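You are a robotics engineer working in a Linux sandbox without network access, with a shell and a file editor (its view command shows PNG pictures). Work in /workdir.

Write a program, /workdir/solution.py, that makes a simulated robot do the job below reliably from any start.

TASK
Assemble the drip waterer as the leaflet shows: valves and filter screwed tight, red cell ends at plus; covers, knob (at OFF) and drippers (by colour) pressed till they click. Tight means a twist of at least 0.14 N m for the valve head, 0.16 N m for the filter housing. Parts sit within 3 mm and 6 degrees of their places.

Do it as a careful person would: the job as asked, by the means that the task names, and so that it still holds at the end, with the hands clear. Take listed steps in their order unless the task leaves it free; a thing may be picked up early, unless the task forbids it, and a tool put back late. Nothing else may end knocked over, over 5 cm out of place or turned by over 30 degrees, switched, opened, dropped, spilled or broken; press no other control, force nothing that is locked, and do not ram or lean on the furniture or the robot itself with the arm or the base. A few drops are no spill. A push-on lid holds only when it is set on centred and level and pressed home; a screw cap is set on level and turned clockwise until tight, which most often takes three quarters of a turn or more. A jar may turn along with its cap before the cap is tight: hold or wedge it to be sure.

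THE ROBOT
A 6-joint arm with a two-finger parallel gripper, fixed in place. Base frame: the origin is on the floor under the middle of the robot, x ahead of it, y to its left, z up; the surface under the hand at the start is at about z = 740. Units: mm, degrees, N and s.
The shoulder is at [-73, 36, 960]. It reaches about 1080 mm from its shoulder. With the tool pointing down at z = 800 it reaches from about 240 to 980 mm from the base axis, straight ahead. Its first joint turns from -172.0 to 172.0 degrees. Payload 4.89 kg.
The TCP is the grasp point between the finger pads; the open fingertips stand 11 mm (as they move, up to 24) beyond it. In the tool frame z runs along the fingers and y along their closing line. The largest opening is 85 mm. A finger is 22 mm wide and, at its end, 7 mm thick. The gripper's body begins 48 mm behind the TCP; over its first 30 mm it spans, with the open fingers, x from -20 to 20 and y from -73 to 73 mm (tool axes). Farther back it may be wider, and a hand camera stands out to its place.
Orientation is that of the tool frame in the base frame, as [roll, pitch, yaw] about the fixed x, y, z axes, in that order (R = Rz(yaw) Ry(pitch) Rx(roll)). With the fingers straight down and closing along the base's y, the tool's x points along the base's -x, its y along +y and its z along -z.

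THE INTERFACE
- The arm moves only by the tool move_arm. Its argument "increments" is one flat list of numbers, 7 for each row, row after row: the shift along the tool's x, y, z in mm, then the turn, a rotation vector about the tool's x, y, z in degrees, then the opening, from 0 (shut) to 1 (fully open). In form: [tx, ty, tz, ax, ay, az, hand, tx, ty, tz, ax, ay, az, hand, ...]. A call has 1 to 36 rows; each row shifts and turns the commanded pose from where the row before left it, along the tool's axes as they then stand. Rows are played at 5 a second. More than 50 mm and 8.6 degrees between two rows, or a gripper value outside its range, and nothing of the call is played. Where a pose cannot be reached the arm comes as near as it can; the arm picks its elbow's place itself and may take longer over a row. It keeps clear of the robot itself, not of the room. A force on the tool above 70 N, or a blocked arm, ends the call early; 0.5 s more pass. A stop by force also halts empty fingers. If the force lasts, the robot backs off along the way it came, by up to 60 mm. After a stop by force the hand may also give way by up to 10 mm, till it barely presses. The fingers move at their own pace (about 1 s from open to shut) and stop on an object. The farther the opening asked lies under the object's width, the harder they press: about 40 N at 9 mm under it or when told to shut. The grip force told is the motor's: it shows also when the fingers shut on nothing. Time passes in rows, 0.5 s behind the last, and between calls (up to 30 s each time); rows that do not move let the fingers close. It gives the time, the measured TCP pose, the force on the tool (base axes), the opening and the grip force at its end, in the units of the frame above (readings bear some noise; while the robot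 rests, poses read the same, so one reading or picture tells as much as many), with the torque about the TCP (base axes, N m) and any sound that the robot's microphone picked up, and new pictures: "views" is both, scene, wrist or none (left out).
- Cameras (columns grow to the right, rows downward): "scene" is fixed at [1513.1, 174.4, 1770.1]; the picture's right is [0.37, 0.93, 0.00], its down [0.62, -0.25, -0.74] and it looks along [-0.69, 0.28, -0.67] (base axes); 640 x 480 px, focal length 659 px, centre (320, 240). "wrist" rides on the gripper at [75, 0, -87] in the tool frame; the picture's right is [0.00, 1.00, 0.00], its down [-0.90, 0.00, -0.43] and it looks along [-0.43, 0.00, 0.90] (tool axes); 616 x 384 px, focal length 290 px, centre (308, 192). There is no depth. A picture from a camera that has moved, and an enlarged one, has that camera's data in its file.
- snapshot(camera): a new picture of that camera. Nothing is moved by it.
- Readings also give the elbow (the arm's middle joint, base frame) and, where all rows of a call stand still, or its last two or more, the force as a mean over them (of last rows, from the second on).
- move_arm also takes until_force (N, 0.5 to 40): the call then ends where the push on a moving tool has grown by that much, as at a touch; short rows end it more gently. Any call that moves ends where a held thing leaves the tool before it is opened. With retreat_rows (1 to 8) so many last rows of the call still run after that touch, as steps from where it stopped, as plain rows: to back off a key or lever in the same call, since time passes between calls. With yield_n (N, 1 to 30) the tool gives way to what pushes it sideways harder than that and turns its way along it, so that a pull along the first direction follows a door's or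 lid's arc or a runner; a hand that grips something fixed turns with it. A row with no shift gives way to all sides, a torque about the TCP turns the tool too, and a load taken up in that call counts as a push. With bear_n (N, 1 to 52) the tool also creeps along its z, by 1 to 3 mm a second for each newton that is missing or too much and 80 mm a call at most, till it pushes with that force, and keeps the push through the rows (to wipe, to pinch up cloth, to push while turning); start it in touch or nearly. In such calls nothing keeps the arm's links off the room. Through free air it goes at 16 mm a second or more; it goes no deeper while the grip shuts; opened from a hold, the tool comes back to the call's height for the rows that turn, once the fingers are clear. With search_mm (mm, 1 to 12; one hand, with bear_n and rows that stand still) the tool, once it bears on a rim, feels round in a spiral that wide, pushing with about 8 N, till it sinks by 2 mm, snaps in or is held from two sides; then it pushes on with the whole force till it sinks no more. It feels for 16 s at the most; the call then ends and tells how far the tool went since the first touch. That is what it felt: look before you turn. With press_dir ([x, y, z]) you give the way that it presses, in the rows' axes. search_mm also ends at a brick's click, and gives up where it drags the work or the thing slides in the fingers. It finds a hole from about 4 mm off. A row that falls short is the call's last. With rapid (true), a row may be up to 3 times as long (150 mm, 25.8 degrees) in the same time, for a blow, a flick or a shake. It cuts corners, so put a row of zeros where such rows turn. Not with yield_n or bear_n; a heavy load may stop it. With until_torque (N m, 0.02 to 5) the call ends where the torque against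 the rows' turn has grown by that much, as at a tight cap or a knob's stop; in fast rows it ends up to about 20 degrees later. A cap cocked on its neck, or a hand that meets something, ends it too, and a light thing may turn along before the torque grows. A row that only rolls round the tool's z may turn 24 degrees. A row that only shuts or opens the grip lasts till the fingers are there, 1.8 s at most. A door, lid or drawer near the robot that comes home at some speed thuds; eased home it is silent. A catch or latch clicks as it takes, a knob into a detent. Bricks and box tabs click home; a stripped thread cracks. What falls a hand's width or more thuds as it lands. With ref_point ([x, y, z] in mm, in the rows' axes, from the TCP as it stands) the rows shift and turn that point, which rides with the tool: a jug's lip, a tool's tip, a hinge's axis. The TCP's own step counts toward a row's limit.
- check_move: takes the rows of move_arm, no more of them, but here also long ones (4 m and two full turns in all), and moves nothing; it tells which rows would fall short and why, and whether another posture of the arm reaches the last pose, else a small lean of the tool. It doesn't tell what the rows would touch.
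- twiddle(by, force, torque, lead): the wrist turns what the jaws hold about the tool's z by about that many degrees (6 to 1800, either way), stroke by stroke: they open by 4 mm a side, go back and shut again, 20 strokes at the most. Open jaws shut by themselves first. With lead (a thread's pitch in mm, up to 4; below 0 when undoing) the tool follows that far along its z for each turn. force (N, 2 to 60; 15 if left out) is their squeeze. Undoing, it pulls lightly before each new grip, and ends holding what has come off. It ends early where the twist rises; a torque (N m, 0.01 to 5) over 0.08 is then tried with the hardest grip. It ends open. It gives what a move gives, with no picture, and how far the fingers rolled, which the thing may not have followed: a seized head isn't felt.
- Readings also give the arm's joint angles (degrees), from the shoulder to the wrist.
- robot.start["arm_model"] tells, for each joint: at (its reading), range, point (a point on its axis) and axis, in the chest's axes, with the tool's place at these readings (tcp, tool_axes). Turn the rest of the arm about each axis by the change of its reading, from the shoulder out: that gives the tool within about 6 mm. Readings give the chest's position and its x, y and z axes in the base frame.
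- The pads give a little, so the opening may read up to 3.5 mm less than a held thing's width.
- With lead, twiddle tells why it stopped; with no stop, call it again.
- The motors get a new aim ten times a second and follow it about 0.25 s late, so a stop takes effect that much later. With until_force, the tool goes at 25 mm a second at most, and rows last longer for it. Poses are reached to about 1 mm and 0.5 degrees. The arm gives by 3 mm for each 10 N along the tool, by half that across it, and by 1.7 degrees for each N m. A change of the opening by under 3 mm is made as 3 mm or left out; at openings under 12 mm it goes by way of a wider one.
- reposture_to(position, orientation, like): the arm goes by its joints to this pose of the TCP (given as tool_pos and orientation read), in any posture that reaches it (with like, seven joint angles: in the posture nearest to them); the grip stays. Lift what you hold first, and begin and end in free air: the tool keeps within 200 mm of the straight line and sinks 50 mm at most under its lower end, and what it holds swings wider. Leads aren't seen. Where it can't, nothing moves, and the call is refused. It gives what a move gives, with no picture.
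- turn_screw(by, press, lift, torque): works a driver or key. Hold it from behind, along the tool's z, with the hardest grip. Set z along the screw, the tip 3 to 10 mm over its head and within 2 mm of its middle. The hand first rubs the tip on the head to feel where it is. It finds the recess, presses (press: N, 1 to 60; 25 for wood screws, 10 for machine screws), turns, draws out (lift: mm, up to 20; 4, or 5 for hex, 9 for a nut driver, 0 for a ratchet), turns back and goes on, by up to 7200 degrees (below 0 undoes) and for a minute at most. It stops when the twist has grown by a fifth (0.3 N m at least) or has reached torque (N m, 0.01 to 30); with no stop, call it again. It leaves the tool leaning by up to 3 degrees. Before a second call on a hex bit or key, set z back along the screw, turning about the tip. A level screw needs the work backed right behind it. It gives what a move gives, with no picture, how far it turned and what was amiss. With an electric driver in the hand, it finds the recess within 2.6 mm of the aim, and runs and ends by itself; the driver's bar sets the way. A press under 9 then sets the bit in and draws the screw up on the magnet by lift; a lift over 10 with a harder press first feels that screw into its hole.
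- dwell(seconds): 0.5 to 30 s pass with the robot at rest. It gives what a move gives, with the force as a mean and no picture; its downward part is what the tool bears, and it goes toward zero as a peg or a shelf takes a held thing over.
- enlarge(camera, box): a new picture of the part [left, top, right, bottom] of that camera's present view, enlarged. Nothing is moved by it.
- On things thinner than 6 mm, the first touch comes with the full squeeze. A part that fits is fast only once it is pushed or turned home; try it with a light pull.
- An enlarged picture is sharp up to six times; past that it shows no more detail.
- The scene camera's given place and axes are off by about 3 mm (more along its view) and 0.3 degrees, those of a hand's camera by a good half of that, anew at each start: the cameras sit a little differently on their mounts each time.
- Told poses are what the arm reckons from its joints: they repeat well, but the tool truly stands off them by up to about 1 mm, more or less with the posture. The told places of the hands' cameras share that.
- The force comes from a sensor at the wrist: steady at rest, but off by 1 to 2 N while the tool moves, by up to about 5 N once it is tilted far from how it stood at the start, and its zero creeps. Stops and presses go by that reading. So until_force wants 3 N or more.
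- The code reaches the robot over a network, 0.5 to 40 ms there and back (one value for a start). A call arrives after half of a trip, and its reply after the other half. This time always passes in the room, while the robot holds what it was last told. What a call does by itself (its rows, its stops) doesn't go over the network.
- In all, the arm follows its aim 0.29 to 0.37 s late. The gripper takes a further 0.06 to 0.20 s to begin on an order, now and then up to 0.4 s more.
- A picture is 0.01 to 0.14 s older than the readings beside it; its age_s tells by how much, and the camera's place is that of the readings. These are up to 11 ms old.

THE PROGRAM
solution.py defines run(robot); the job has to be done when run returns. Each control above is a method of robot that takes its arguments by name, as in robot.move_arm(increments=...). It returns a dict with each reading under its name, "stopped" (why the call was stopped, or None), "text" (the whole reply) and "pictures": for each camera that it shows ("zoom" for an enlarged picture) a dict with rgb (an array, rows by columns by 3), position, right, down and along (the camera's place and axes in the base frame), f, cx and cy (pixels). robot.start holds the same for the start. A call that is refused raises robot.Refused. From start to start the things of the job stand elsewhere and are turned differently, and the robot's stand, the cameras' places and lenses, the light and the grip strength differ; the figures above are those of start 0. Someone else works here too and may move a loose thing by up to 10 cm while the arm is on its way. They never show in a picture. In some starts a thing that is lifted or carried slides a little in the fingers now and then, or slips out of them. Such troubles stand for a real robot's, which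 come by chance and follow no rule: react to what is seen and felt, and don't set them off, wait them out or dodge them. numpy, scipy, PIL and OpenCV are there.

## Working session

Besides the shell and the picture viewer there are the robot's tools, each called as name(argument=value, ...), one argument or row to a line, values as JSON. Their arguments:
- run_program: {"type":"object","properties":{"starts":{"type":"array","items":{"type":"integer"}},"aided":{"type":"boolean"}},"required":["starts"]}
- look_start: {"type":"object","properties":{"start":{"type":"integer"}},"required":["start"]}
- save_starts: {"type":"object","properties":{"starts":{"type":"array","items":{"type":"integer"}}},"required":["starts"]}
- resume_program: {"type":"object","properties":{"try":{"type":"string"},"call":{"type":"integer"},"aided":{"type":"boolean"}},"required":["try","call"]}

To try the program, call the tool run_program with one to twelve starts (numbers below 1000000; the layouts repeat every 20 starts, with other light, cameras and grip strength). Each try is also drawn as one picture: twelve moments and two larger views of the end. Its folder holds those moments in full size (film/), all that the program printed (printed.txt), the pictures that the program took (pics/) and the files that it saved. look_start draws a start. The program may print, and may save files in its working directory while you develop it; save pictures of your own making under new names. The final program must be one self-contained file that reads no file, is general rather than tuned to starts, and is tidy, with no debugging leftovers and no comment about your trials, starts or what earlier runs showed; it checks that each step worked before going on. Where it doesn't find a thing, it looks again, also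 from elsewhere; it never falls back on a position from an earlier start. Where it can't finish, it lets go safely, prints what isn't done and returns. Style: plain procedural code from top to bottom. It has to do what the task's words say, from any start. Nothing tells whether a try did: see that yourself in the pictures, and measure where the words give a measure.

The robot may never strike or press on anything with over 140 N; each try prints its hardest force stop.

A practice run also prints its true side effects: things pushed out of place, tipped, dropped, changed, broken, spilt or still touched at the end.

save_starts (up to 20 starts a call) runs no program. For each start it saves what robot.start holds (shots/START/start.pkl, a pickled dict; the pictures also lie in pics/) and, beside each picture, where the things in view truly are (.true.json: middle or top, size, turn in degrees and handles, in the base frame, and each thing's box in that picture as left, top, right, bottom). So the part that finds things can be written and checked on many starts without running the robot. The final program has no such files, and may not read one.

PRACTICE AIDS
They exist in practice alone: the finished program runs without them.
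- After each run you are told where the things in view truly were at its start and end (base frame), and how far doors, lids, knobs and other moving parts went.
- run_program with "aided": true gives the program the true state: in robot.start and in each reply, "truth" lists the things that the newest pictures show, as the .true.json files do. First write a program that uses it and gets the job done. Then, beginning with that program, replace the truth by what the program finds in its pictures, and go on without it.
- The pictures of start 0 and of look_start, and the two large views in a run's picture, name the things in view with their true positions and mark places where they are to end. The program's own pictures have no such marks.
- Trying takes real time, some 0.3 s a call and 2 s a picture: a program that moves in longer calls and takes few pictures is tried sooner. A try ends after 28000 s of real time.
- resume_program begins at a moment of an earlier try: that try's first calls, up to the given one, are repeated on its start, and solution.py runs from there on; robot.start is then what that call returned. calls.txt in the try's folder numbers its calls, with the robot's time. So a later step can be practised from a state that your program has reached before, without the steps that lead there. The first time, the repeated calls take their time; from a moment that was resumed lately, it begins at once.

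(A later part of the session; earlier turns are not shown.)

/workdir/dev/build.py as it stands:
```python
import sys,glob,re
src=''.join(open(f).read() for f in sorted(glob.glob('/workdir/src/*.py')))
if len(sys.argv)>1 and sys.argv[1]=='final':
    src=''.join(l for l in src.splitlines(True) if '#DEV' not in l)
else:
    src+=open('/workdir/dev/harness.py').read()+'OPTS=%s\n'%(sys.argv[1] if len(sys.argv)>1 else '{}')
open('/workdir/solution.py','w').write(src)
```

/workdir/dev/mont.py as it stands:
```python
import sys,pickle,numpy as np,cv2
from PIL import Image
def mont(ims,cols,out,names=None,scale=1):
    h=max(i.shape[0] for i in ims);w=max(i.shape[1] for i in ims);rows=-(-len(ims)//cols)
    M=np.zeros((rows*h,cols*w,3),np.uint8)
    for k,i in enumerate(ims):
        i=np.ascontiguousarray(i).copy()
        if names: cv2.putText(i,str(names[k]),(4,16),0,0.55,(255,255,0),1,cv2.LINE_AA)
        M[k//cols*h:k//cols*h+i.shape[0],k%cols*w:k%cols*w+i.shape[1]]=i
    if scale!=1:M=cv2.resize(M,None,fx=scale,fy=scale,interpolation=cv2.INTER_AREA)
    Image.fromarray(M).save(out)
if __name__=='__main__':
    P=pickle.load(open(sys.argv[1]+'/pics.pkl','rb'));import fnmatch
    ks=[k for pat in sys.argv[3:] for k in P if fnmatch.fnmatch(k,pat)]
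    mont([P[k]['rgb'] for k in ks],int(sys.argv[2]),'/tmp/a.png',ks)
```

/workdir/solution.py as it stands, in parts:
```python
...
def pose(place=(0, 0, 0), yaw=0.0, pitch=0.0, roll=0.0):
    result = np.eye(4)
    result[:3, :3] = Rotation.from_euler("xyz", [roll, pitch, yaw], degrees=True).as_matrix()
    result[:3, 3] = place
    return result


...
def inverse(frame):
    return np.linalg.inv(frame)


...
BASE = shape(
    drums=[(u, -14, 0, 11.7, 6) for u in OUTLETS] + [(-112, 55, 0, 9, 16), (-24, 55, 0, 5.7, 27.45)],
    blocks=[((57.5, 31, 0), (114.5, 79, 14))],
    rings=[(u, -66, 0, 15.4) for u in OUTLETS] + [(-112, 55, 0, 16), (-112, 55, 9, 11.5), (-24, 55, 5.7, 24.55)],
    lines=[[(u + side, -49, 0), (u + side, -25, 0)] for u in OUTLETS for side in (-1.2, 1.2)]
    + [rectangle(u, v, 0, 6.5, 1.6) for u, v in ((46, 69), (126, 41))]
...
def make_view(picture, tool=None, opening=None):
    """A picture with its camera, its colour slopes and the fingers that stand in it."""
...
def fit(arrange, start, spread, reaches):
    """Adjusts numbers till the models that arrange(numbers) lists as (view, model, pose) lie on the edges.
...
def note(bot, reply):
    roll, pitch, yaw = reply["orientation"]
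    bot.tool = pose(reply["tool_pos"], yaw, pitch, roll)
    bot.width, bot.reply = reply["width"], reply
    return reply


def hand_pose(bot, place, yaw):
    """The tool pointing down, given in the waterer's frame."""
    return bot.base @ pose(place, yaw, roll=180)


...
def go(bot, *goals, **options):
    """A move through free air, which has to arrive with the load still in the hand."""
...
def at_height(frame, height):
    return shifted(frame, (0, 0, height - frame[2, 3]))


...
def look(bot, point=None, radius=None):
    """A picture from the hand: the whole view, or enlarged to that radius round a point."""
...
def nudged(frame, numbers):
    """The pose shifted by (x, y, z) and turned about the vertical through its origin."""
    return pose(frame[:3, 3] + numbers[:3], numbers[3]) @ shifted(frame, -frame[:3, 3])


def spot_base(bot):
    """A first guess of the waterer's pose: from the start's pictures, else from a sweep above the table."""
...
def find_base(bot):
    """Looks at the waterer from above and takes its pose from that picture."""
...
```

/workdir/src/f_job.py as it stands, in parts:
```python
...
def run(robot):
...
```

View /workdir/runs/010_start7/film.png

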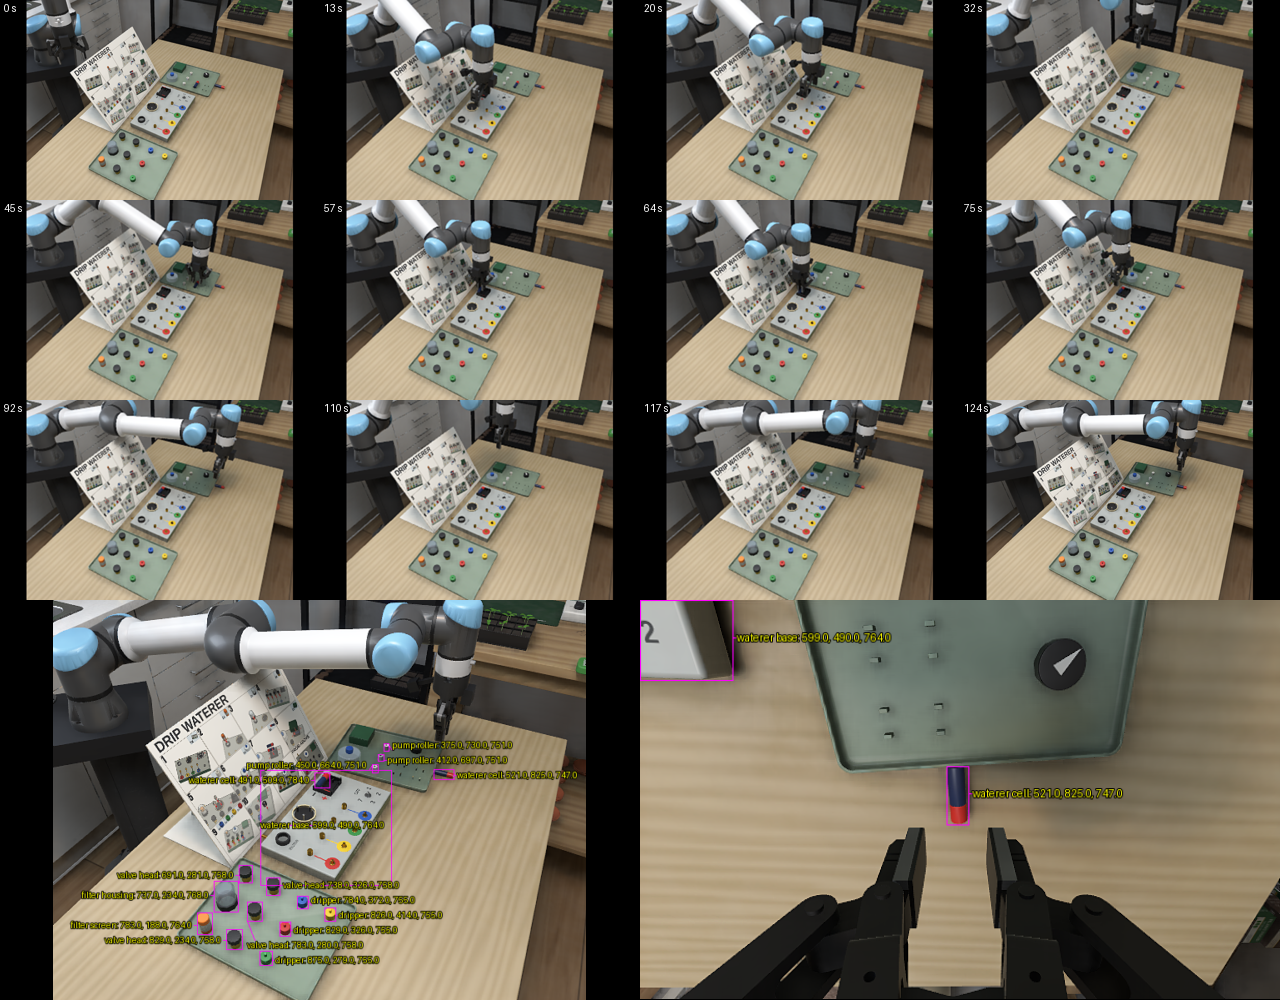

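```bash
cd /workdir; python3 - <<'E'
import pickle,numpy as np,json,glob
np.set_printoptions(precision=1,suppress=True,linewidth=200)
st,log,_=pickle.load(open('runs/010_start7/rec.pkl','rb'))
print(st['arm_model'])
for i in (17,20,22,25,47,50,52,54,56,61,63,66,68,70,72,74):
    n,k,r=log[i-1]
    if 'elbow' in r:print(i,r['tool_pos'],r['orientation'][2],r['joint angles'],r['elbow'],(r['stopped'] or '')[:20])
for s in range(20):
    t=json.load(open(glob.glob(f'shots/{s}/pics/*scene*.true.json')[0]))['things']
    s0=pickle.load(open(f'shots/{s}/start.pkl','rb'))
    print(s,t[0]['centre'][:2],t[0]['yaw'],[x['centre'][:2]+[x['yaw']] for x in t if 'cell' in x['name']],s0['chest position'],s0['arm_model']['joints'][0]['point'] if isinstance(s0['arm_model'],dict) and 'joints' in s0['arm_model'] else '')
E
```

```text
{'at': [2.94, -12.05, 0.0, 123.24, 111.1, 89.94, 2.93], 'range': [[-170.0, 170.0], [-95.0, 112.0], [0.0, 0.0], [2.0, 164.0], [-66.0, 273.0], [-170.0, 170.0], [-175.0, 175.0]], 'point': [[60.0, 0.0, 0.0], [52.9, 137.8, 0.0], [52.9, 137.8, 0.0], [-29.0, 2.4, 415.6], [336.0, 21.2, 273.9], [329.5, 148.0, 273.9], [429.3, 153.2, 173.8]], 'axis': [[0.0, 0.0, 1.0], [-0.0512, 0.9987, 0.0], [0.0, 0.0, 0.0], [-0.0512, 0.9987, 0.0], [0.0512, -0.9987, 0.0], [-0.9987, -0.0512, 0.0015], [-0.0016, 0.0009, -1.0]], 'slides': [False, False, False, False, False, False, False], 'tcp': [429.0, 153.3, 31.7], 'tool_axes': [[-1.0, -0.0002, 0.0016], [-0.0002, 1.0, 0.0009], [-0.0016, 0.0009, -1.0]]}
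17 [550.9, 541.1, 823.7] -137.4 [37.2, 42.3, 0.0, 80.0, 122.5, 90.0, -5.4] [283.0, 178.0, 1274.8] 
20 [501.1, 737.6, 854.5] -136.9 [50.2, 59.3, 0.0, 42.6, 101.9, 90.1, 7.1] [289.0, 285.0, 1177.1] 
22 [466.6, 707.3, 790.7] 135.1 [50.7, 55.6, 0.0, 59.8, 115.3, 90.0, 95.6] [277.0, 274.8, 1200.1] 
25 [466.1, 706.8, 771.7] 135.1 [50.7, 56.8, 0.0, 60.4, 117.2, 90.0, 95.6] [280.2, 278.9, 1193.2] 
47 [489.1, 508.7, 854.6] -136.9 [38.3, 32.6, 0.0, 91.8, 124.2, 90.1, -4.8] [235.1, 147.2, 1317.9] 
50 [500.6, 796.0, 887.2] -137.0 [52.6, 76.0, 0.0, 4.2, 80.5, 90.0, 9.5] [305.1, 332.1, 1062.9] 
52 [493.8, 504.3, 867.8] -137.4 [37.7, 31.5, 0.0, 91.4, 123.0, 90.0, -4.9] [231.0, 140.9, 1321.9] 
54 [532.6, 779.6, 861.3] -137.4 [50.3, 75.4, 0.0, 9.3, 84.7, 90.1, 7.7] [316.9, 321.0, 1066.9] stopped in row 10: t
56 [532.9, 780.1, 861.4] -137.4 [50.3, 75.7, 0.0, 8.6, 84.4, 90.0, 7.8] [318.1, 321.0, 1065.2] 
61 [565.4, 759.2, 856.8] -136.9 [47.9, 75.5, 0.0, 9.7, 85.3, 90.0, 4.8] [331.1, 309.9, 1066.1] stopped in row 8: th
63 [565.4, 759.0, 856.4] -137.0 [47.9, 75.3, 0.0, 10.3, 85.6, 90.0, 4.8] [330.1, 310.0, 1068.1] 
66 [495.5, 798.8, 888.2] -137.0 [52.9, 77.1, 0.0, 2.0, 79.2, 90.0, 9.9] [304.0, 335.0, 1055.1] 
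68 [496.9, 799.7, 887.7] -136.9 [52.9, 77.6, 0.0, 1.1, 79.3, 89.9, 9.8] [304.9, 335.0, 1052.0] 
70 [492.3, 795.0, 798.9] -135.6 [52.9, 72.6, 0.0, 24.2, 96.9, 90.0, 8.5] [299.1, 327.8, 1087.0] 
72 [503.4, 807.4, 804.4] -135.1 [52.9, 77.2, 0.0, 14.4, 92.9, 90.0, 8.0] [305.2, 335.0, 1055.0] stopped in row 4: th
74 [502.2, 806.3, 874.8] -135.0 [52.9, 77.6, 0.0, 3.4, 82.8, 90.0, 7.9] [304.9, 335.0, 1052.0] 
0 [598.0, 500.0] 128.0 [[502.0, 743.0, 135.0], [467.0, 707.0, 135.0]] [0.1, 0.1, 960.1] 
1 [552.0, 457.0] 134.0 [[466.0, 707.0, 135.0], [431.0, 672.0, 135.0]] [0.0, 0.0, 959.9] 
2 [544.0, 517.0] 140.0 [[409.0, 853.0, 119.0], [396.0, 707.0, 135.0]] [0.1, 0.0, 959.9] 
3 [508.0, 549.0] 134.0 [[396.0, 778.0, 135.0], [361.0, 743.0, 135.0]] [0.0, 0.2, 959.9] 
4 [521.0, 496.0] 145.0 [[431.0, 743.0, 135.0], [396.0, 707.0, 135.0]] [-0.0, 0.1, 960.0] 
5 [461.0, 423.0] 137.0 [[346.0, 753.0, -57.0], [325.0, 636.0, 135.0]] [-0.2, 0.1, 959.9] 
6 [591.0, 355.0] 142.0 [[502.0, 601.0, 135.0], [466.0, 566.0, 135.0]] [-0.0, -0.1, 959.9] 
7 [599.0, 490.0] 133.0 [[515.0, 817.0, 45.0], [467.0, 707.0, 135.0]] [0.1, -0.1, 960.0] 
8 [460.0, 413.0] 139.0 [[361.0, 672.0, 135.0], [325.0, 636.0, 135.0]] [-0.0, -0.1, 959.9] 
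9 [552.0, 404.0] 136.0 [[467.0, 636.0, 135.0], [431.0, 601.0, 135.0]] [-0.1, -0.1, 959.9] 
10 [540.0, 364.0] 136.0 [[448.0, 692.0, -49.0], [396.0, 566.0, 135.0]] [-0.1, 0.1, 959.9] 
11 [521.0, 503.0] 139.0 [[431.0, 743.0, 135.0], [396.0, 707.0, 135.0]] [0.0, -0.1, 960.1] 
12 [624.0, 395.0] 140.0 [[537.0, 636.0, 135.0], [502.0, 601.0, 135.0]] [0.1, 0.1, 960.0] 
13 [529.0, 430.0] 143.0 [[431.0, 672.0, 135.0], [396.0, 637.0, 135.0]] [0.1, -0.1, 960.0] 
14 [463.0, 438.0] 139.0 [[360.0, 672.0, 135.0], [325.0, 637.0, 135.0]] [-0.1, 0.2, 960.0] 
15 [520.0, 348.0] 131.0 [[457.0, 669.0, 133.0], [396.0, 566.0, 135.0]] [-0.0, 0.1, 959.9] 
16 [526.0, 416.0] 140.0 [[431.0, 672.0, 135.0], [396.0, 636.0, 135.0]] [-0.1, 0.0, 960.1] 
17 [527.0, 495.0] 140.0 [[431.0, 743.0, 135.0], [396.0, 707.0, 135.0]] [0.2, 0.1, 960.0] 
18 [525.0, 362.0] 139.0 [[431.0, 601.0, 135.0], [396.0, 566.0, 135.0]] [-0.1, -0.1, 959.9] 
19 [547.0, 433.0] 132.0 [[431.0, 672.0, 135.0], [396.0, 636.0, 135.0]] [0.0, 0.1, 959.9] 
```

```bash
cd /workdir; ls runs/010_start9/pics | grep png | tr '\n' ' '; cat > dev/show.py <<'E'
import sys,glob,numpy as np
from PIL import Image
sys.path.insert(0,'/workdir/dev')
from mont import mont
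ims=[];ns=[];run=None;cols=3;sc=1
for a in sys.argv[1:]:
    if a.startswith('c='):cols=int(a[2:])
    elif a.startswith('s='):sc=float(a[2:])
    elif '_start' in a: run=a
    else:
        f=glob.glob(f'/workdir/runs/{run}/pics/{int(a):03d}_*.png')[0];ims.append(np.array(Image.open(f).convert('RGB')));ns.append(run[4:]+' '+a)
mont(ims,cols,'/tmp/a.png',ns,sc)
E
python3 - <<'E'
import sys;sys.path.insert(0,'dev')
from mont import mont
import pickle,glob,numpy as np
from PIL import Image
P=pickle.load(open('runs/005_start12/pics.pkl','rb'))
g=lambda im:(255*(im/255.)**.55).astype(np.uint8)
ims=[g(P[k]['rgb']) for k in P if k in('holder_a','holder_b','holder_c')]
for r,n in (('010_start7',46),('010_start9',51),('010_start9',71)):
    ims.append(g(np.array(Image.open(glob.glob(f'runs/{r}/pics/{n:03d}*.png')[0]).convert('RGB'))))
mont(ims,3,'/tmp/a.png')
E
```

```text
000_scene.png 000_wrist.png 004_wrist.png 007_wrist.png 009_wrist.png 012_wrist.png 014_wrist.png 023_wrist.png 026_zoom.png 028_zoom.png 040_zoom.png 043_wrist.png 044_zoom.png 063_zoom.png 066_wrist.png 069_zoom.png 071_zoom.png 083_zoom.png 086_wrist.png 087_zoom.png 104_wrist.png 107_zoom.png 109_zoom.png 120_zoom.png 123_wrist.png 124_zoom.png 140_wrist.png 142_zoom.png 145_zoom.png 152_zoom.png Traceback (most recent call last):
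  File "<stdin>", line 9, in <module>
IndexError: list index out of range
```

View /tmp/a.png

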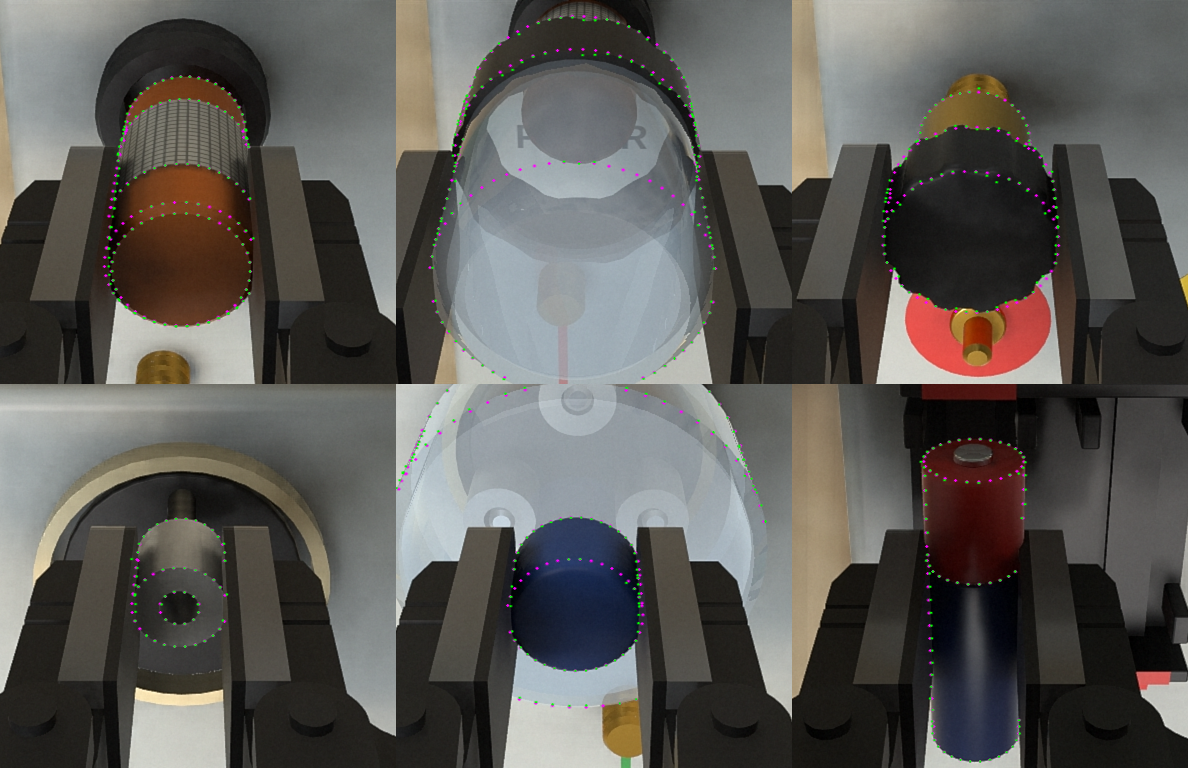

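```bash
cd /workdir; cat > dev/rec.py <<'E'
import pickle,glob,sys,numpy as np,json
from PIL import Image
sys.path.insert(0,'/workdir/dev')
from mont import mont
def load(run):
    run=glob.glob(f'/workdir/runs/{run}')[0]
    st,log,opts=pickle.load(open(run+'/rec.pkl','rb'))
    fs=sorted((f for f in glob.glob(run+'/pics/*.png') if not f.split('/')[-1].startswith('000_')),key=lambda f:(int(f.split('/')[-1].split('_')[0]),f))
    n=sum(len(r['pictures']) for _,_,r in log);fs=fs[len(fs)-n:]
    for _,k,r in log:
        for c,p in r['pictures'].items():
            p['file']=fs.pop(0);assert c in p['file'],(c,p['file'])
    return st,log,opts
def pic(log,n):
    p=list(log[n-1][2]['pictures'].values())[0]
    if 'rgb' not in p:p['rgb']=np.array(Image.open(p['file']).convert('RGB'))
    return p
class End(BaseException):pass
class Replay:
    Refused=KeyError
    def __init__(s,st,log,stop=None):s.start=st;s.log=log;s.i=0;s.stop=stop or len(log)
    def __getattr__(s,n):
        def f(**k):
            if s.i>=s.stop:raise End()
            m,_,r=s.log[s.i];s.i+=1
            if m!=n: print('diverged at',s.i,m,n);raise End()
            if r['pictures']:pic(s.log,s.i)
            return r
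        return f
if __name__=='__main__':
    ims=[];ns=[];cols=3;sc=1;gam=1
    for a in sys.argv[1:]:
        if a.startswith('c='):cols=int(a[2:])
        elif a.startswith('s='):sc=float(a[2:])
        elif a.startswith('g='):gam=float(a[2:])
        elif '_' in a: st,log,_=load(a);run=a
        else: ims.append((255*(pic(log,int(a))['rgb']/255.)**gam).astype(np.uint8));ns.append(run[4:]+' '+a)
    mont(ims,cols,'/tmp/a.png',ns,sc)
E
rm dev/show.py; sed -n 30,48p runs/010_start9/calls.txt | tr '\n' ';'; python3 - <<'E'
import sys;sys.path.insert(0,'dev')
from rec import *
P=pickle.load(open('runs/005_start12/pics.pkl','rb'))
g=lambda im:(255*(im/255.)**.55).astype(np.uint8)
ims=[g(P[k]['rgb']) for k in P if k in('holder_a','holder_b','holder_c')]
for r,n in (('010_start7',46),('010_start9',51),('010_start9',71)):
    ims.append(g(pic(load(r)[1],n)['rgb']))
mont(ims,3,'/tmp/a.png')
st,log,_=load('010_start9')
for i in range(36,50):print(i+1,log[i][2].get('clock'),log[i][2].get('tool_pos'),log[i][2].get('orientation'),log[i][2].get('contact_force'),(log[i][2]['stopped'] or '')[:30])
E
```

```text
30 49.2 s move_arm;31 50.6 s move_arm;32 51.6 s move_arm;33 51.6 s enlarge;34 55.3 s move_arm;35 55.3 s snapshot;36 55.3 s enlarge;37 56.4 s move_arm;38 57.2 s move_arm;39 58.2 s move_arm;40 59.0 s move_arm;41 60.0 s move_arm;42 60.9 s move_arm;43 63.7 s move_arm;44 66.2 s move_arm;45 68.4 s move_arm;46 70.7 s move_arm;47 71.5 s move_arm;48 72.7 s move_arm;37 56.4 [441.1, 418.3, 815.7] [180.0, 0.2, 135.3] [-0.4, -0.1, -0.3] 
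38 57.2 [440.8, 419.3, 820.0] [180.0, 0.2, 135.3] [0.0, -0.4, -0.6] 
39 58.2 [441.0, 418.0, 815.6] [179.8, -0.3, 135.8] [-0.4, 0.2, -0.5] 
40 59.0 [441.3, 419.2, 819.5] [180.0, 0.2, 135.4] [0.0, -0.4, -0.5] 
41 60.0 [441.3, 419.5, 815.5] [-180.0, 0.2, 135.3] [-0.4, 0.2, -0.3] 
42 60.9 [441.9, 418.3, 819.6] [179.8, -0.3, 135.3] [0.2, -0.1, -0.9] 
43 63.7 [441.4, 418.7, 808.1] [179.8, -0.3, 135.3] [0.5, -0.3, 0.5] stopped in row 12: the force o
44 66.2 [442.0, 419.0, 805.2] [179.8, -0.2, 135.3] [0.8, -0.2, 0.8] stopped in row 10: the force o
45 68.4 [441.8, 418.8, 804.7] [179.6, -0.3, 135.4] [0.1, -0.2, 0.9] stopped in row 8: the force on
46 70.7 [441.7, 418.8, 804.1] [-180.0, -0.4, 135.5] [0.8, 0.0, -0.3] stopped in row 9: the force on
47 71.5 [441.7, 418.8, 804.1] [-180.0, -0.4, 135.5] [0.1, -0.1, -1.2] 
48 72.7 [441.8, 418.7, 805.0] [-180.0, -0.4, 135.5] [0.7, -0.7, -0.4] 
49 73.8 [441.1, 418.6, 826.7] [-180.0, -0.4, 135.5] [-0.1, -0.6, -0.2] 
50 77.4 [441.0, 418.5, 855.8] [180.0, 0.2, -134.5] [0.5, -0.2, 0.0] 
```

View /tmp/a.png

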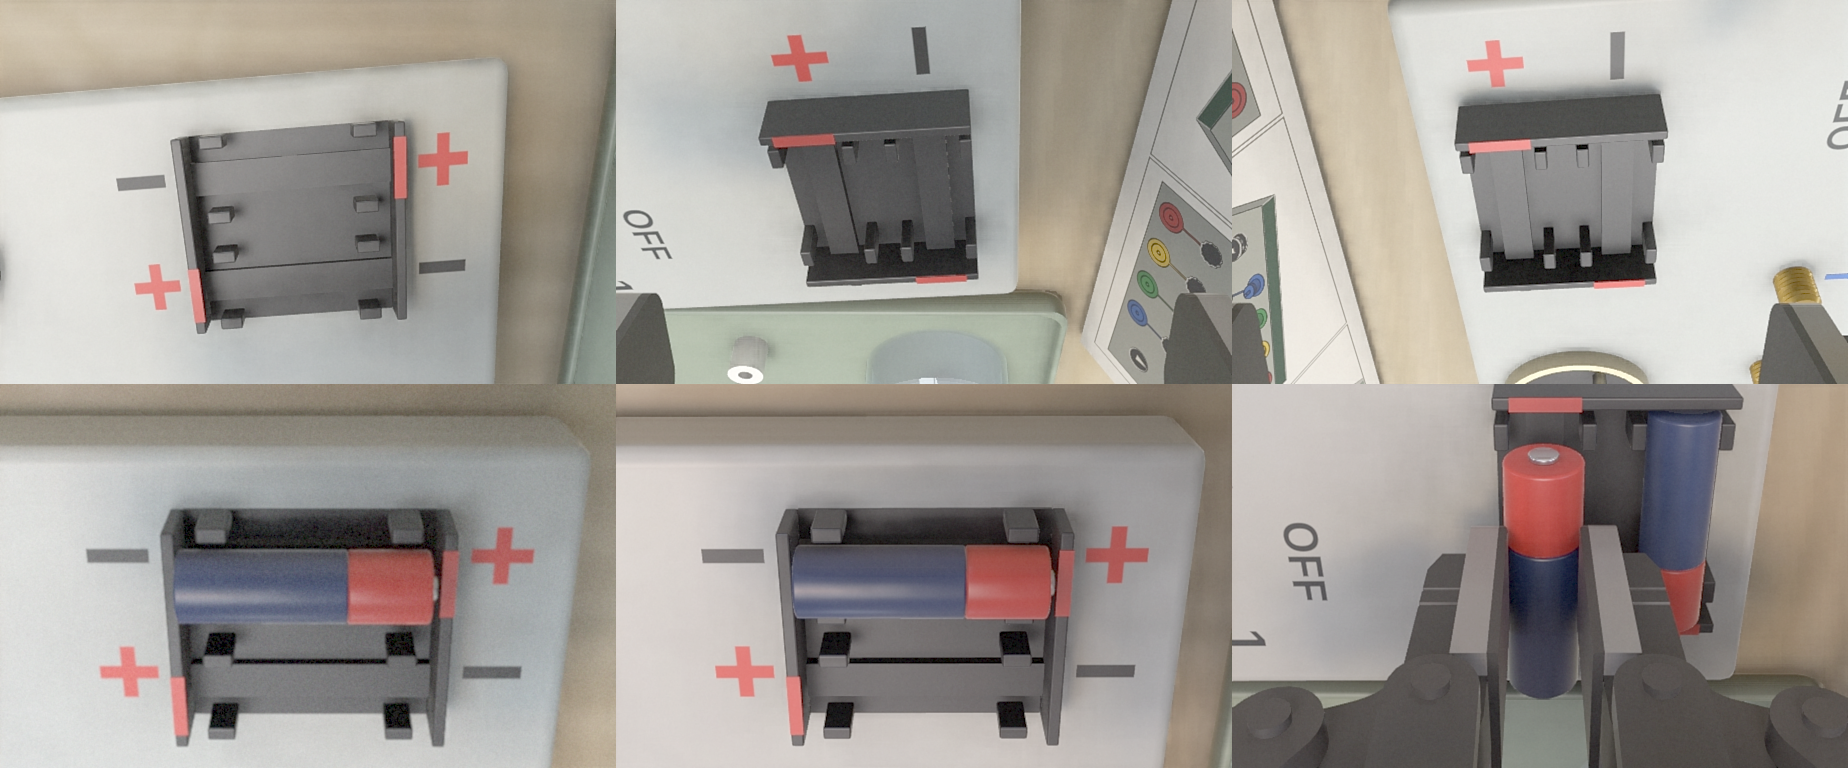

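```bash
cd /workdir; cat > /tmp/tail.py <<'E'

def run(robot):
    bot = Record(robot=robot, opening=20, load=None)
    note(bot, robot.start);bot.aim=bot.tool
    go(bot, at_height(bot.aim, 1060))
    bot.base=spot_base(bot)
    go(bot, at_height(hand_pose(bot, (0, 40, 0), 90), 1060))
    go(bot, hand_pose(bot,(60,0,120),90),rest=2)
    T0=bot.tool;cmd=np.zeros(3)
    def step(d,n=1,rest=0,**k):
        r=note(bot,robot.move_arm(increments=[d[0]/n,d[1]/n,d[2]/n,0,0,0,.25]*n+[0,0,0,0,0,0,.25]*rest,**k));cmd[:]+=d
        D=inverse(T0)@bot.tool;e=D[:3,3]-cmd;a=Rotation.from_matrix(D[:3,:3]).as_rotvec(degrees=True)
        return np.r_[cmd,D[:3,3],a]
    out={}
    out['still']=[step((0,0,0),rest=3) for i in range(4)]
    out['y']=[step((0,s*.25,0)) for s in [1]*10+[-1]*14]
    out['x']=[step((s*.25,0,0)) for s in [1]*10+[-1]*14]
    out['z']=[step((0,0,s*3),2) for s in [1]*6+[-1]*6]
    out['yz']=[step((0,s*.3,2),2) for s in [1]*5+[-1]*7]
    out['xz']=[step((s*.3,0,2),2) for s in [1]*5+[-1]*7]
    out['back']=[step((0,0,-40),2)]
    out['wig']=[]
    for i in range(6):
        out['wig'].append(step((0,6,0)));out['wig'].append(step((0,-6+.3,0)))
    pickle.dump(out,open('o.pkl','wb'))
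E
python3 dev/build.py; cat /tmp/tail.py >> solution.py
```

```text
(no output)
```

run_program(
  starts=[9],
)

```text
start 9: the program ran to its end; ended at 97 s after 104 calls; force stops 0; side effects: none; picture: runs/011_start9/film.png
truly, at the start (base frame, mm): waterer base middle [552.0, 404.0, 764.0], turned 136.0 degrees; filter screen middle [753.0, 84.0, 764.0], turned 135.0 degrees; pump roller middle [408.0, 542.0, 751.0], turned 135.0 degrees; pump roller middle [373.0, 578.0, 751.0], turned 135.0 degrees; pump roller middle [337.0, 613.0, 751.0], turned 135.0 degrees; waterer cell middle [467.0, 636.0, 751.0], turned 135.0 degrees; waterer cell middle [431.0, 601.0, 751.0], turned 135.0 degrees; valve head middle [706.0, 222.0, 758.0], turned 135.0 degrees; dripper middle [798.0, 223.0, 755.0], turned 135.0 degrees; valve head middle [753.0, 176.0, 758.0], turned 135.0 degrees; dripper middle [794.0, 311.0, 755.0], turned 135.0 degrees; valve head middle [799.0, 131.0, 758.0], turned 135.0 degrees; dripper middle [845.0, 177.0, 755.0], turned 135.0 degrees; valve head middle [661.0, 176.0, 758.0], turned 135.0 degrees; dripper middle [752.0, 268.0, 755.0], turned 135.0 degrees; filter housing middle [707.0, 130.0, 768.0], turned 135.0 degrees
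truly, at the end (base frame, mm): waterer base middle [552.0, 404.0, 764.0], turned 136.0 degrees; filter screen middle [753.0, 84.0, 764.0], turned 135.0 degrees; pump roller middle [408.0, 542.0, 751.0], turned 135.0 degrees; pump roller middle [373.0, 578.0, 751.0], turned 135.0 degrees; pump roller middle [337.0, 613.0, 751.0], turned 135.0 degrees; waterer cell middle [467.0, 636.0, 751.0], turned 135.0 degrees; waterer cell middle [431.0, 601.0, 751.0], turned 135.0 degrees; valve head middle [706.0, 222.0, 758.0], turned 135.0 degrees; dripper middle [798.0, 223.0, 755.0], turned 135.0 degrees; valve head middle [753.0, 176.0, 758.0], turned 135.0 degrees; dripper middle [794.0, 311.0, 755.0], turned 135.0 degrees; valve head middle [799.0, 131.0, 758.0], turned 135.0 degrees; dripper middle [845.0, 177.0, 755.0], turned 135.0 degrees; valve head middle [661.0, 176.0, 758.0], turned 135.0 degrees; dripper middle [752.0, 268.0, 755.0], turned 135.0 degrees; filter housing middle [707.0, 130.0, 768.0], turned 135.0 degrees
```

```bash
cd /workdir; python3 - <<'E'
import pickle,numpy as np
o=pickle.load(open('runs/011_start9/o.pkl','rb'))
f=lambda a:' '.join('%.1f'%x for x in a)
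for k,a in o.items():
    a=np.array(a);print(k)
    for n,i in (('x',0),('y',1)):
        if np.ptp(a[:,i])>0: print(' cmd',n,f(a[:,i]))
        print(' got',n,f(a[:,i+3]))
    print('  rx',f(a[:,6]));print('  ry',f(a[:,7]))
E
```

```text
still
 got x 0.1 0.1 0.1 0.1
 got y -0.1 -0.1 -0.1 -0.1
  rx -0.0 -0.0 -0.0 -0.0
  ry 0.0 0.0 0.0 0.0
y
 got x 0.1 0.1 1.0 0.4 0.4 0.4 0.4 0.4 0.4 0.0 0.1 0.4 0.4 0.4 0.4 0.4 0.4 0.9 0.9 0.9 0.1 0.1 0.1 0.4
 cmd y 0.2 0.5 0.8 1.0 1.2 1.5 1.8 2.0 2.2 2.5 2.2 2.0 1.8 1.5 1.2 1.0 0.8 0.5 0.2 0.0 -0.2 -0.5 -0.8 -1.0
 got y -0.1 -0.1 0.7 1.4 1.4 1.4 1.4 1.4 1.4 2.3 2.3 1.4 1.4 1.4 1.4 1.4 1.4 0.3 0.3 0.3 -0.1 -0.1 -0.1 -0.7
  rx -0.0 -0.0 -0.0 0.1 -0.0 -0.0 -0.0 -0.0 -0.0 -0.0 -0.0 -0.0 -0.0 -0.0 -0.0 -0.0 -0.0 -0.0 -0.0 -0.0 -0.0 -0.0 -0.0 -0.0
  ry 0.0 0.0 0.0 -0.0 0.0 0.0 0.0 0.0 0.0 0.0 0.0 0.0 0.0 0.0 0.0 0.0 0.0 0.0 0.0 0.0 0.0 0.0 0.0 0.0
x
 cmd x 0.2 0.5 0.8 1.0 1.2 1.5 1.8 2.0 2.2 2.5 2.2 2.0 1.8 1.5 1.2 1.0 0.8 0.5 0.2 0.0 -0.2 -0.5 -0.8 -1.0
 got x 0.4 0.4 0.4 1.3 1.3 1.3 1.3 1.3 2.8 2.7 2.7 2.7 1.4 1.6 1.5 1.5 1.6 0.6 0.6 0.6 0.6 0.6 0.6 -0.9
 got y -0.7 -0.7 -0.7 -0.1 -0.2 -0.2 -0.2 -0.2 -0.6 -0.6 -0.6 -0.6 -0.2 -0.2 -0.2 -0.2 -0.2 -0.6 -0.6 -0.6 -0.6 -0.6 -0.6 -0.2
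  rx -0.0 -0.0 -0.0 -0.0 -0.0 -0.0 -0.0 -0.0 -0.0 -0.0 -0.0 -0.0 -0.0 -0.0 -0.0 -0.0 -0.0 -0.0 -0.0 -0.0 -0.0 -0.0 -0.0 -0.0
  ry 0.0 0.0 0.0 0.0 0.0 0.0 0.0 0.0 0.0 0.0 0.0 0.0 0.0 0.0 0.0 0.0 0.0 0.0 0.0 0.0 0.0 0.0 0.0 0.0
z
 got x -0.9 -0.3 -0.2 -0.3 -0.3 -0.2 -0.3 -0.2 -0.0 -0.4 -0.3 -0.2
 got y -0.4 -0.7 -0.7 -0.9 -0.7 -0.7 -0.8 -0.7 -0.7 -0.8 -0.7 -0.9
  rx -0.0 -0.0 -0.0 -0.0 -0.0 -0.0 -0.0 -0.0 -0.0 -0.0 -0.0 -0.0
  ry 0.0 0.0 0.0 0.0 0.0 0.0 0.0 0.0 0.0 0.0 0.0 0.0
yz
 got x -0.5 -0.4 -0.7 -0.7 -0.5 -0.8 -1.0 -0.9 -0.3 -0.4 -0.3 -0.4
 cmd y -0.7 -0.4 -0.1 0.2 0.5 0.2 -0.1 -0.4 -0.7 -1.0 -1.3 -1.6
 got y -0.6 -0.6 0.3 0.1 0.4 0.4 0.1 0.3 -0.4 -0.4 -0.5 -0.6
  rx -0.0 -0.0 -0.0 -0.0 -0.0 -0.0 -0.0 -0.0 -0.0 -0.0 -0.0 -0.0
  ry 0.0 0.0 0.0 0.0 0.0 0.0 0.0 0.0 0.0 0.0 0.0 0.0
xz
 cmd x -0.7 -0.4 -0.1 0.2 0.5 0.2 -0.1 -0.4 -0.7 -1.0 -1.3 -1.6
 got x 0.0 -0.0 -0.0 0.1 0.9 0.4 0.2 0.1 0.1 -0.8 -0.9 -0.7
 got y -1.3 -1.3 -1.3 -1.3 -0.5 -1.1 -1.1 -1.0 -1.0 -1.5 -1.3 -1.1
  rx -0.0 -0.0 -0.0 -0.0 -0.0 -0.0 -0.0 -0.0 -0.0 -0.0 -0.0 -0.0
  ry 0.0 0.0 0.0 0.0 0.0 0.0 0.0 0.0 0.0 0.0 0.0 0.0
back
 got x -0.5
 got y -1.3
  rx 0.1
  ry -0.2
wig
 got x -0.8 -1.4 -0.8 -0.8 -0.6 -0.9 -0.4 -1.2 -0.8 -0.4 -0.6 -0.2
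 cmd y 4.4 -1.3 4.7 -1.0 5.0 -0.7 5.3 -0.4 5.6 -0.1 5.9 0.2
 got y 4.7 -0.6 5.5 -0.2 5.7 -0.3 5.7 0.6 6.4 0.8 6.0 1.0
  rx 0.1 0.1 0.1 0.1 0.1 0.1 0.1 0.1 0.1 0.1 0.1 0.1
  ry -0.2 -0.2 -0.2 -0.2 -0.2 -0.2 -0.2 -0.2 -0.2 -0.2 -0.2 -0.2
```

```bash
cd /workdir; cat > /tmp/tail.py <<'E'

def run(robot):
    bot = Record(robot=robot, opening=85, load=None, fitted=[], calibrated=False, lens_error=pose(),
                 gains=np.ones(3, np.float32), lens=make_view(robot.start["pictures"]["wrist"]))
    note(bot, robot.start)
    bot.aim, bot.mount = bot.tool, inverse(bot.tool) @ bot.lens.told
    go(bot, at_height(bot.aim, 1060))
    bot.base=spot_base(bot)
    go(bot, at_height(hand_pose(bot, (0, 40, 0), 90), 1060))
    find_base(bot)
    go(bot, hand_pose(bot,(0,0,100),90),rest=2)
    T0=bot.tool;cmd=np.zeros(3)
    def step(d,n=1,rest=1,**k):
        r=note(bot,robot.move_arm(increments=[d[0]/n,d[1]/n,d[2]/n,0,0,0,1]*n+[0,0,0,0,0,0,1]*rest,**k));cmd[:]+=d
        v=look(bot)
        x,s=fit(lambda x:[(v,BASE,nudged(bot.base,x))],np.zeros(4),[3,3,3,1],[2,1.2,.8,.7])
        D=inverse(T0)@bot.tool
        seen=(inverse(T0)@bot.base@inverse(nudged(bot.base,x))@v.tool)[:3,3]
        return np.r_[cmd,D[:3,3],seen,(inverse(T0)@v.tool)[:3,3],r['joint angles']]
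    out={}
    out['y']=[step((0,s*.25,0)) for s in [0]+[1]*10+[-1]*7]
    out['x']=[step((s*.25,0,0)) for s in [1]*10+[-1]*7]
    pickle.dump(out,open('o.pkl','wb'))
E
python3 dev/build.py; cat /tmp/tail.py >> solution.py
```

```text
(no output)
```

run_program(
  starts=[9],
)

```text
start 9: the program ran to its end; ended at 44 s after 75 calls; force stops 0; side effects: none; picture: runs/012_start9/film.png
truly, at the start (base frame, mm): waterer base middle [552.0, 404.0, 764.0], turned 136.0 degrees; filter screen middle [753.0, 84.0, 764.0], turned 135.0 degrees; pump roller middle [408.0, 542.0, 751.0], turned 135.0 degrees; pump roller middle [373.0, 578.0, 751.0], turned 135.0 degrees; pump roller middle [337.0, 613.0, 751.0], turned 135.0 degrees; waterer cell middle [467.0, 636.0, 751.0], turned 135.0 degrees; waterer cell middle [431.0, 601.0, 751.0], turned 135.0 degrees; valve head middle [706.0, 222.0, 758.0], turned 135.0 degrees; dripper middle [798.0, 223.0, 755.0], turned 135.0 degrees; valve head middle [753.0, 176.0, 758.0], turned 135.0 degrees; dripper middle [794.0, 311.0, 755.0], turned 135.0 degrees; valve head middle [799.0, 131.0, 758.0], turned 135.0 degrees; dripper middle [845.0, 177.0, 755.0], turned 135.0 degrees; valve head middle [661.0, 176.0, 758.0], turned 135.0 degrees; dripper middle [752.0, 268.0, 755.0], turned 135.0 degrees; filter housing middle [707.0, 130.0, 768.0], turned 135.0 degrees
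truly, at the end (base frame, mm): waterer base middle [552.0, 404.0, 764.0], turned 136.0 degrees; filter screen middle [753.0, 84.0, 764.0], turned 135.0 degrees; pump roller middle [408.0, 542.0, 751.0], turned 135.0 degrees; pump roller middle [373.0, 578.0, 751.0], turned 135.0 degrees; pump roller middle [337.0, 613.0, 751.0], turned 135.0 degrees; waterer cell middle [467.0, 636.0, 751.0], turned 135.0 degrees; waterer cell middle [431.0, 601.0, 751.0], turned 135.0 degrees; valve head middle [706.0, 222.0, 758.0], turned 135.0 degrees; dripper middle [798.0, 223.0, 755.0], turned 135.0 degrees; valve head middle [753.0, 176.0, 758.0], turned 135.0 degrees; dripper middle [794.0, 311.0, 755.0], turned 135.0 degrees; valve head middle [799.0, 131.0, 758.0], turned 135.0 degrees; dripper middle [845.0, 177.0, 755.0], turned 135.0 degrees; valve head middle [661.0, 176.0, 758.0], turned 135.0 degrees; dripper middle [752.0, 268.0, 755.0], turned 135.0 degrees; filter housing middle [707.0, 130.0, 768.0], turned 135.0 degrees
```

```bash
cd /workdir; python3 - <<'E'
import pickle,numpy as np
o=pickle.load(open('runs/012_start9/o.pkl','rb'))
f=lambda a:' '.join('%5.1f'%x for x in a)
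for k,a in o.items():
    a=np.array(a);print(k)
    for n,i in (('x',0),('y',1)):
        if np.ptp(a[:,i])>0: print(' cmd',n,f(a[:,i]))
        print('told',n,f(a[:,i+3]));print('seen',n,f(a[:,i+6]))
    for j in (0,1,3,4):print('  j',j,' ',f(a[:,12+j]-a[0,12+j]))
E
```

```text
y
told x  -0.1  -0.1  -0.1  -0.4  -0.4  -0.4  -0.4  -0.4  -0.4  -0.1  -0.1  -0.1  -0.1  -0.4  -0.4  -0.4  -0.4  -0.4
seen x  -0.0  -0.0  -0.0  -0.6  -0.6  -0.6  -0.6  -0.6  -0.6  -0.2  -0.2  -0.2  -0.2  -0.5  -0.5  -0.6  -0.5  -0.5
 cmd y   0.0   0.2   0.5   0.8   1.0   1.2   1.5   1.8   2.0   2.2   2.5   2.2   2.0   1.8   1.5   1.2   1.0   0.8
told y   0.1   0.1   0.1   1.1   1.1   1.1   1.1   1.1   1.1   2.3   2.3   2.3   2.3   1.1   1.1   1.1   1.1   1.1
seen y   0.4   0.4   0.4   1.3   1.3   1.3   1.3   1.3   1.3   2.7   2.7   2.7   2.7   1.3   1.3   1.3   1.3   1.3
  j 0     0.0   0.0   0.0   0.0   0.0   0.0   0.0   0.0   0.0   0.2   0.2   0.2   0.2   0.0   0.0   0.0   0.0   0.0
  j 1     0.0   0.0   0.0   0.0   0.0   0.0   0.0   0.0   0.0  -0.1  -0.1  -0.1  -0.1   0.0   0.0   0.0   0.0   0.0
  j 3     0.0   0.0   0.0   0.0   0.0   0.0   0.0   0.0   0.0   0.1   0.1   0.1   0.1   0.0   0.0   0.0   0.0   0.0
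  j 4     0.0   0.0   0.0   0.0   0.0   0.0   0.0   0.0   0.0   0.0   0.0   0.0   0.0   0.0   0.0   0.0   0.0   0.0
x
 cmd x   0.2   0.5   0.8   1.0   1.2   1.5   1.8   2.0   2.2   2.5   2.2   2.0   1.8   1.5   1.2   1.0   0.8
told x  -0.4  -0.4  -0.4   0.9   0.9   0.9   0.9   0.9   0.9   2.0   2.0   0.9   0.9   0.9   0.9   0.9   0.9
seen x  -0.5  -0.5  -0.5   0.8   0.8   0.8   0.8   0.8   0.8   1.7   1.7   0.8   0.8   0.8   0.8   0.8   0.8
told y   1.1   1.1   1.1   0.8   0.8   0.8   0.8   0.8   0.8   1.3   1.3   0.8   0.8   0.8   0.8   0.8   0.8
seen y   1.3   1.3   1.3   0.9   0.9   1.0   1.0   1.0   0.9   1.4   1.4   0.9   1.0   1.0   1.0   1.0   1.0
  j 0     0.0   0.0   0.0   0.0   0.0   0.0   0.0   0.0   0.0   0.0   0.0   0.0   0.0   0.0   0.0   0.0   0.0
  j 1     0.0   0.0   0.0  -0.2  -0.2  -0.2  -0.2  -0.2  -0.2  -0.3  -0.3  -0.2  -0.2  -0.2  -0.2  -0.2  -0.2
  j 3     0.0   0.0   0.0   0.2   0.2   0.2   0.2   0.2   0.2   0.4   0.4   0.2   0.2   0.2   0.2   0.2   0.2
  j 4     0.0   0.0   0.0   0.1   0.1   0.1   0.1   0.1   0.1   0.1   0.1   0.1   0.1   0.1   0.1   0.1   0.1
```

```bash
cd /workdir; python3 - <<'E'
import sys;sys.path.insert(0,'dev')
import pickle,numpy as np
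from scipy.spatial.transform import Rotation as R
np.set_printoptions(precision=2,suppress=True,linewidth=200)
for run in('010_start9','010_start7'):
    st,log,_=pickle.load(open(f'runs/{run}/rec.pkl','rb'))
    L=[r for n,k,r in log if n=='move_arm' and not r['stopped']]
    P=np.array([r['tool_pos'] for r in L]);O=np.array([r['orientation'] for r in L])
    print(run,len(P),st['tool_pos'],st['orientation'])
    for per in(.5,.8,1,1.2):
        z=np.exp(2j*np.pi*P/per).mean(0);print(' pos',per,abs(z),np.angle(z)/2/np.pi*per)
    for per in(.4,.5,.573):
        z=np.exp(2j*np.pi*O/per).mean(0);print(' ori',per,abs(z),np.angle(z)/2/np.pi*per)
    print(np.unique(O[:,0]%360,return_counts=True),np.unique(O[:,1],return_counts=True))
    # dead reckoning
    T=np.eye(4);T[:3,3]=st['tool_pos'];T[:3,:3]=R.from_euler('xyz',st['orientation'],degrees=True).as_matrix();E=[]
    for n,k,r in log:
        if n!='move_arm':continue
        if r['stopped']:
            T[:3,3]=r['tool_pos'];break
        for row in np.reshape(k['increments'],(-1,7)):
            D=np.eye(4);D[:3,3]=row[:3];D[:3,:3]=R.from_rotvec(row[3:6],degrees=True).as_matrix();T=T@D
        E.append(np.r_[T[:3,3],r['tool_pos']-T[:3,3]])
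    print(np.array(E))
E
```

```text
010_start9 92 [391.2, 417.6, 1011.3] [180.0, 0.0, -180.0]
 pos 0.5 [0.11 0.19 0.05] [-0.    0.11  0.14]
 pos 0.8 [0.03 0.05 0.06] [-0.12 -0.17  0.4 ]
 pos 1 [0.07 0.17 0.09] [-0.39  0.21 -0.47]
 pos 1.2 [0.1  0.06 0.11] [-0.55  0.02  0.25]
 ori 0.4 [0.23 0.14 0.28] [ 0.01  0.16 -0.02]
 ori 0.5 [0.35 0.33 0.18] [-0.    0.18 -0.12]
 ori 0.573 [0.63 0.37 0.41] [-0.    0.21  0.18]
(array([179.6, 179.7, 179.8, 179.9, 180. , 180.1, 180.2, 180.3, 180.4]), array([ 1,  1, 12, 16, 36, 19,  5,  1,  1])) (array([-0.5, -0.4, -0.3, -0.2, -0.1,  0. ,  0.1,  0.2,  0.3,  0.4]), array([ 1, 12, 10,  6, 10,  6, 10, 29,  2,  6]))
[[ 391.2   417.6  1060.      0.3     0.      0.9 ]
 [ 528.07  382.73 1059.35    0.23   -0.23    0.15]
 [ 563.66  418.26  929.94   -0.06    0.64    0.46]
 [ 556.7   400.06  880.88   -0.1     0.14   -0.28]
 [ 571.06  386.07  866.28    0.04    0.03    0.02]
 [ 556.78  400.22  881.23   -0.48    0.38   -0.23]
 [ 521.37  435.05  866.44   -0.07   -0.45   -0.04]
 [ 521.37  435.05  866.44    0.03   -0.45    0.06]
 [ 496.24  452.88  809.79   -0.64    0.02   -0.49]]
010_start7 45 [429.1, 153.3, 991.8] [179.9, -0.1, 180.0]
 pos 0.5 [0.06 0.12 0.09] [ 0.15 -0.16 -0.18]
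 pos 0.8 [0.12 0.09 0.27] [-0.39 -0.34  0.36]
 pos 1 [0.21 0.15 0.16] [ 0.09 -0.03  0.46]
 pos 1.2 [0.15 0.12 0.02] [ 0.39  0.14 -0.3 ]
 ori 0.4 [0.42 0.05 0.29] [-0.01  0.03 -0.17]
 ori 0.5 [0.48 0.17 0.48] [-0.    0.04  0.06]
 ori 0.573 [0.62 0.3  0.51] [0.02 0.05 0.06]
(array([179.7, 179.8, 179.9, 180. , 180.1, 180.2, 180.3]), array([ 1,  2,  7, 24,  6,  3,  2])) (array([-0.3, -0.2, -0.1,  0. ,  0.1,  0.2,  0.3,  0.6,  1.8,  1.9]), array([ 1,  4,  5, 14,  9,  6,  3,  1,  1,  1]))
[[ 429.1   153.3  1060.      0.1    -0.1    -0.3 ]
 [ 570.54  473.3  1060.03   -0.44    0.2    -0.73]
 [ 607.86  507.    930.72   -0.06    0.5    -0.42]
 [ 609.11  485.84  876.35   -0.51    0.06    0.55]
 [ 622.98  471.26  860.77   -0.58    0.54    0.43]
 [ 609.44  485.52  875.65   -0.24    0.38   -0.35]
 [ 575.26  522.16  861.03   -0.26    0.24    0.07]
 [ 575.26  522.16  861.03   -0.16    0.14    0.07]
 [ 551.14  540.98  804.38   -0.34    0.02    0.12]]
```

```bash
cd /workdir; python3 - <<'E'
import pickle,numpy as np,glob
np.set_printoptions(precision=2,suppress=True,linewidth=200)
A=[]
for run in('010_start9','010_start7'):
    st,log,_=pickle.load(open(f'runs/{run}/rec.pkl','rb'))
    L=[r for n,k,r in log if n=='move_arm' and not r['stopped']]
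    P=np.unique(np.array([r['tool_pos'] for r in L]),axis=0);O=np.array([r['orientation'] for r in L]);A.append(P)
    pers=np.arange(.5,2.5,.0001)
    for ax in range(3):
        z=abs(np.exp(2j*np.pi*P[:,ax,None]/pers).mean(0));print(run,ax,pers[z.argmax()].round(4),z.max().round(2),len(P))
o=pickle.load(open('runs/011_start9/o.pkl','rb'))
a=np.vstack([np.array(o[k]) for k in ('y','x','z','yz','xz')]);c,s=np.cos(np.radians(225.5)),np.sin(np.radians(225.5))
W=lambda q:np.c_[q[:,0]*c+q[:,1]*s,q[:,0]*s-q[:,1]*c,-q[:,2]]
C,G=W(a[:,:3]),W(a[:,3:6])
for i in range(48):
    if i==0 or abs(G[i]-G[i-1]).max()>.25: print(i,C[i],G[i])
print((G-C).std(0),(G-C).mean(0))
E
```

```text
010_start9 0 2.4999 0.31 92
010_start9 1 0.904 0.33 92
010_start9 2 0.9019 0.32 92
010_start7 0 1.6268 0.47 44
010_start7 1 2.0274 0.47 44
010_start7 2 2.1831 0.43 44
0 [-0.18  0.18 -0.  ] [ 0.  -0.2  0.1]
2 [-0.53  0.53 -0.  ] [-1.2  -0.22 -0.  ]
3 [-0.71  0.7  -0.  ] [-1.31  0.68 -0.  ]
9 [-1.78  1.75 -0.  ] [-1.63  1.57  0.2 ]
11 [-1.43  1.4  -0.  ] [-1.31  0.68 -0.1 ]
17 [-0.36  0.35 -0.  ] [-0.89 -0.41 -0.  ]
20 [ 0.18 -0.18 -0.  ] [ 0.  -0.1  0.2]
23 [ 0.71 -0.7  -0.  ] [ 0.21 -0.8  -0.  ]
27 [ 0.01 -1.41 -0.  ] [-0.88 -1.01  0.1 ]
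32 [-0.86 -2.31 -0.  ] [-1.56 -2.43  0.09]
36 [-0.51 -1.95 -0.  ] [-0.88 -1.11  0.2 ]
41 [ 0.36 -1.06 -0.  ] [ 0.01 -0.8   0.2 ]
47 [ 1.41  0.01 -0.  ] [0.79 0.51 0.2 ]
[0.35 0.41 0.13] [-0.51 -0.07  0.1 ]
```

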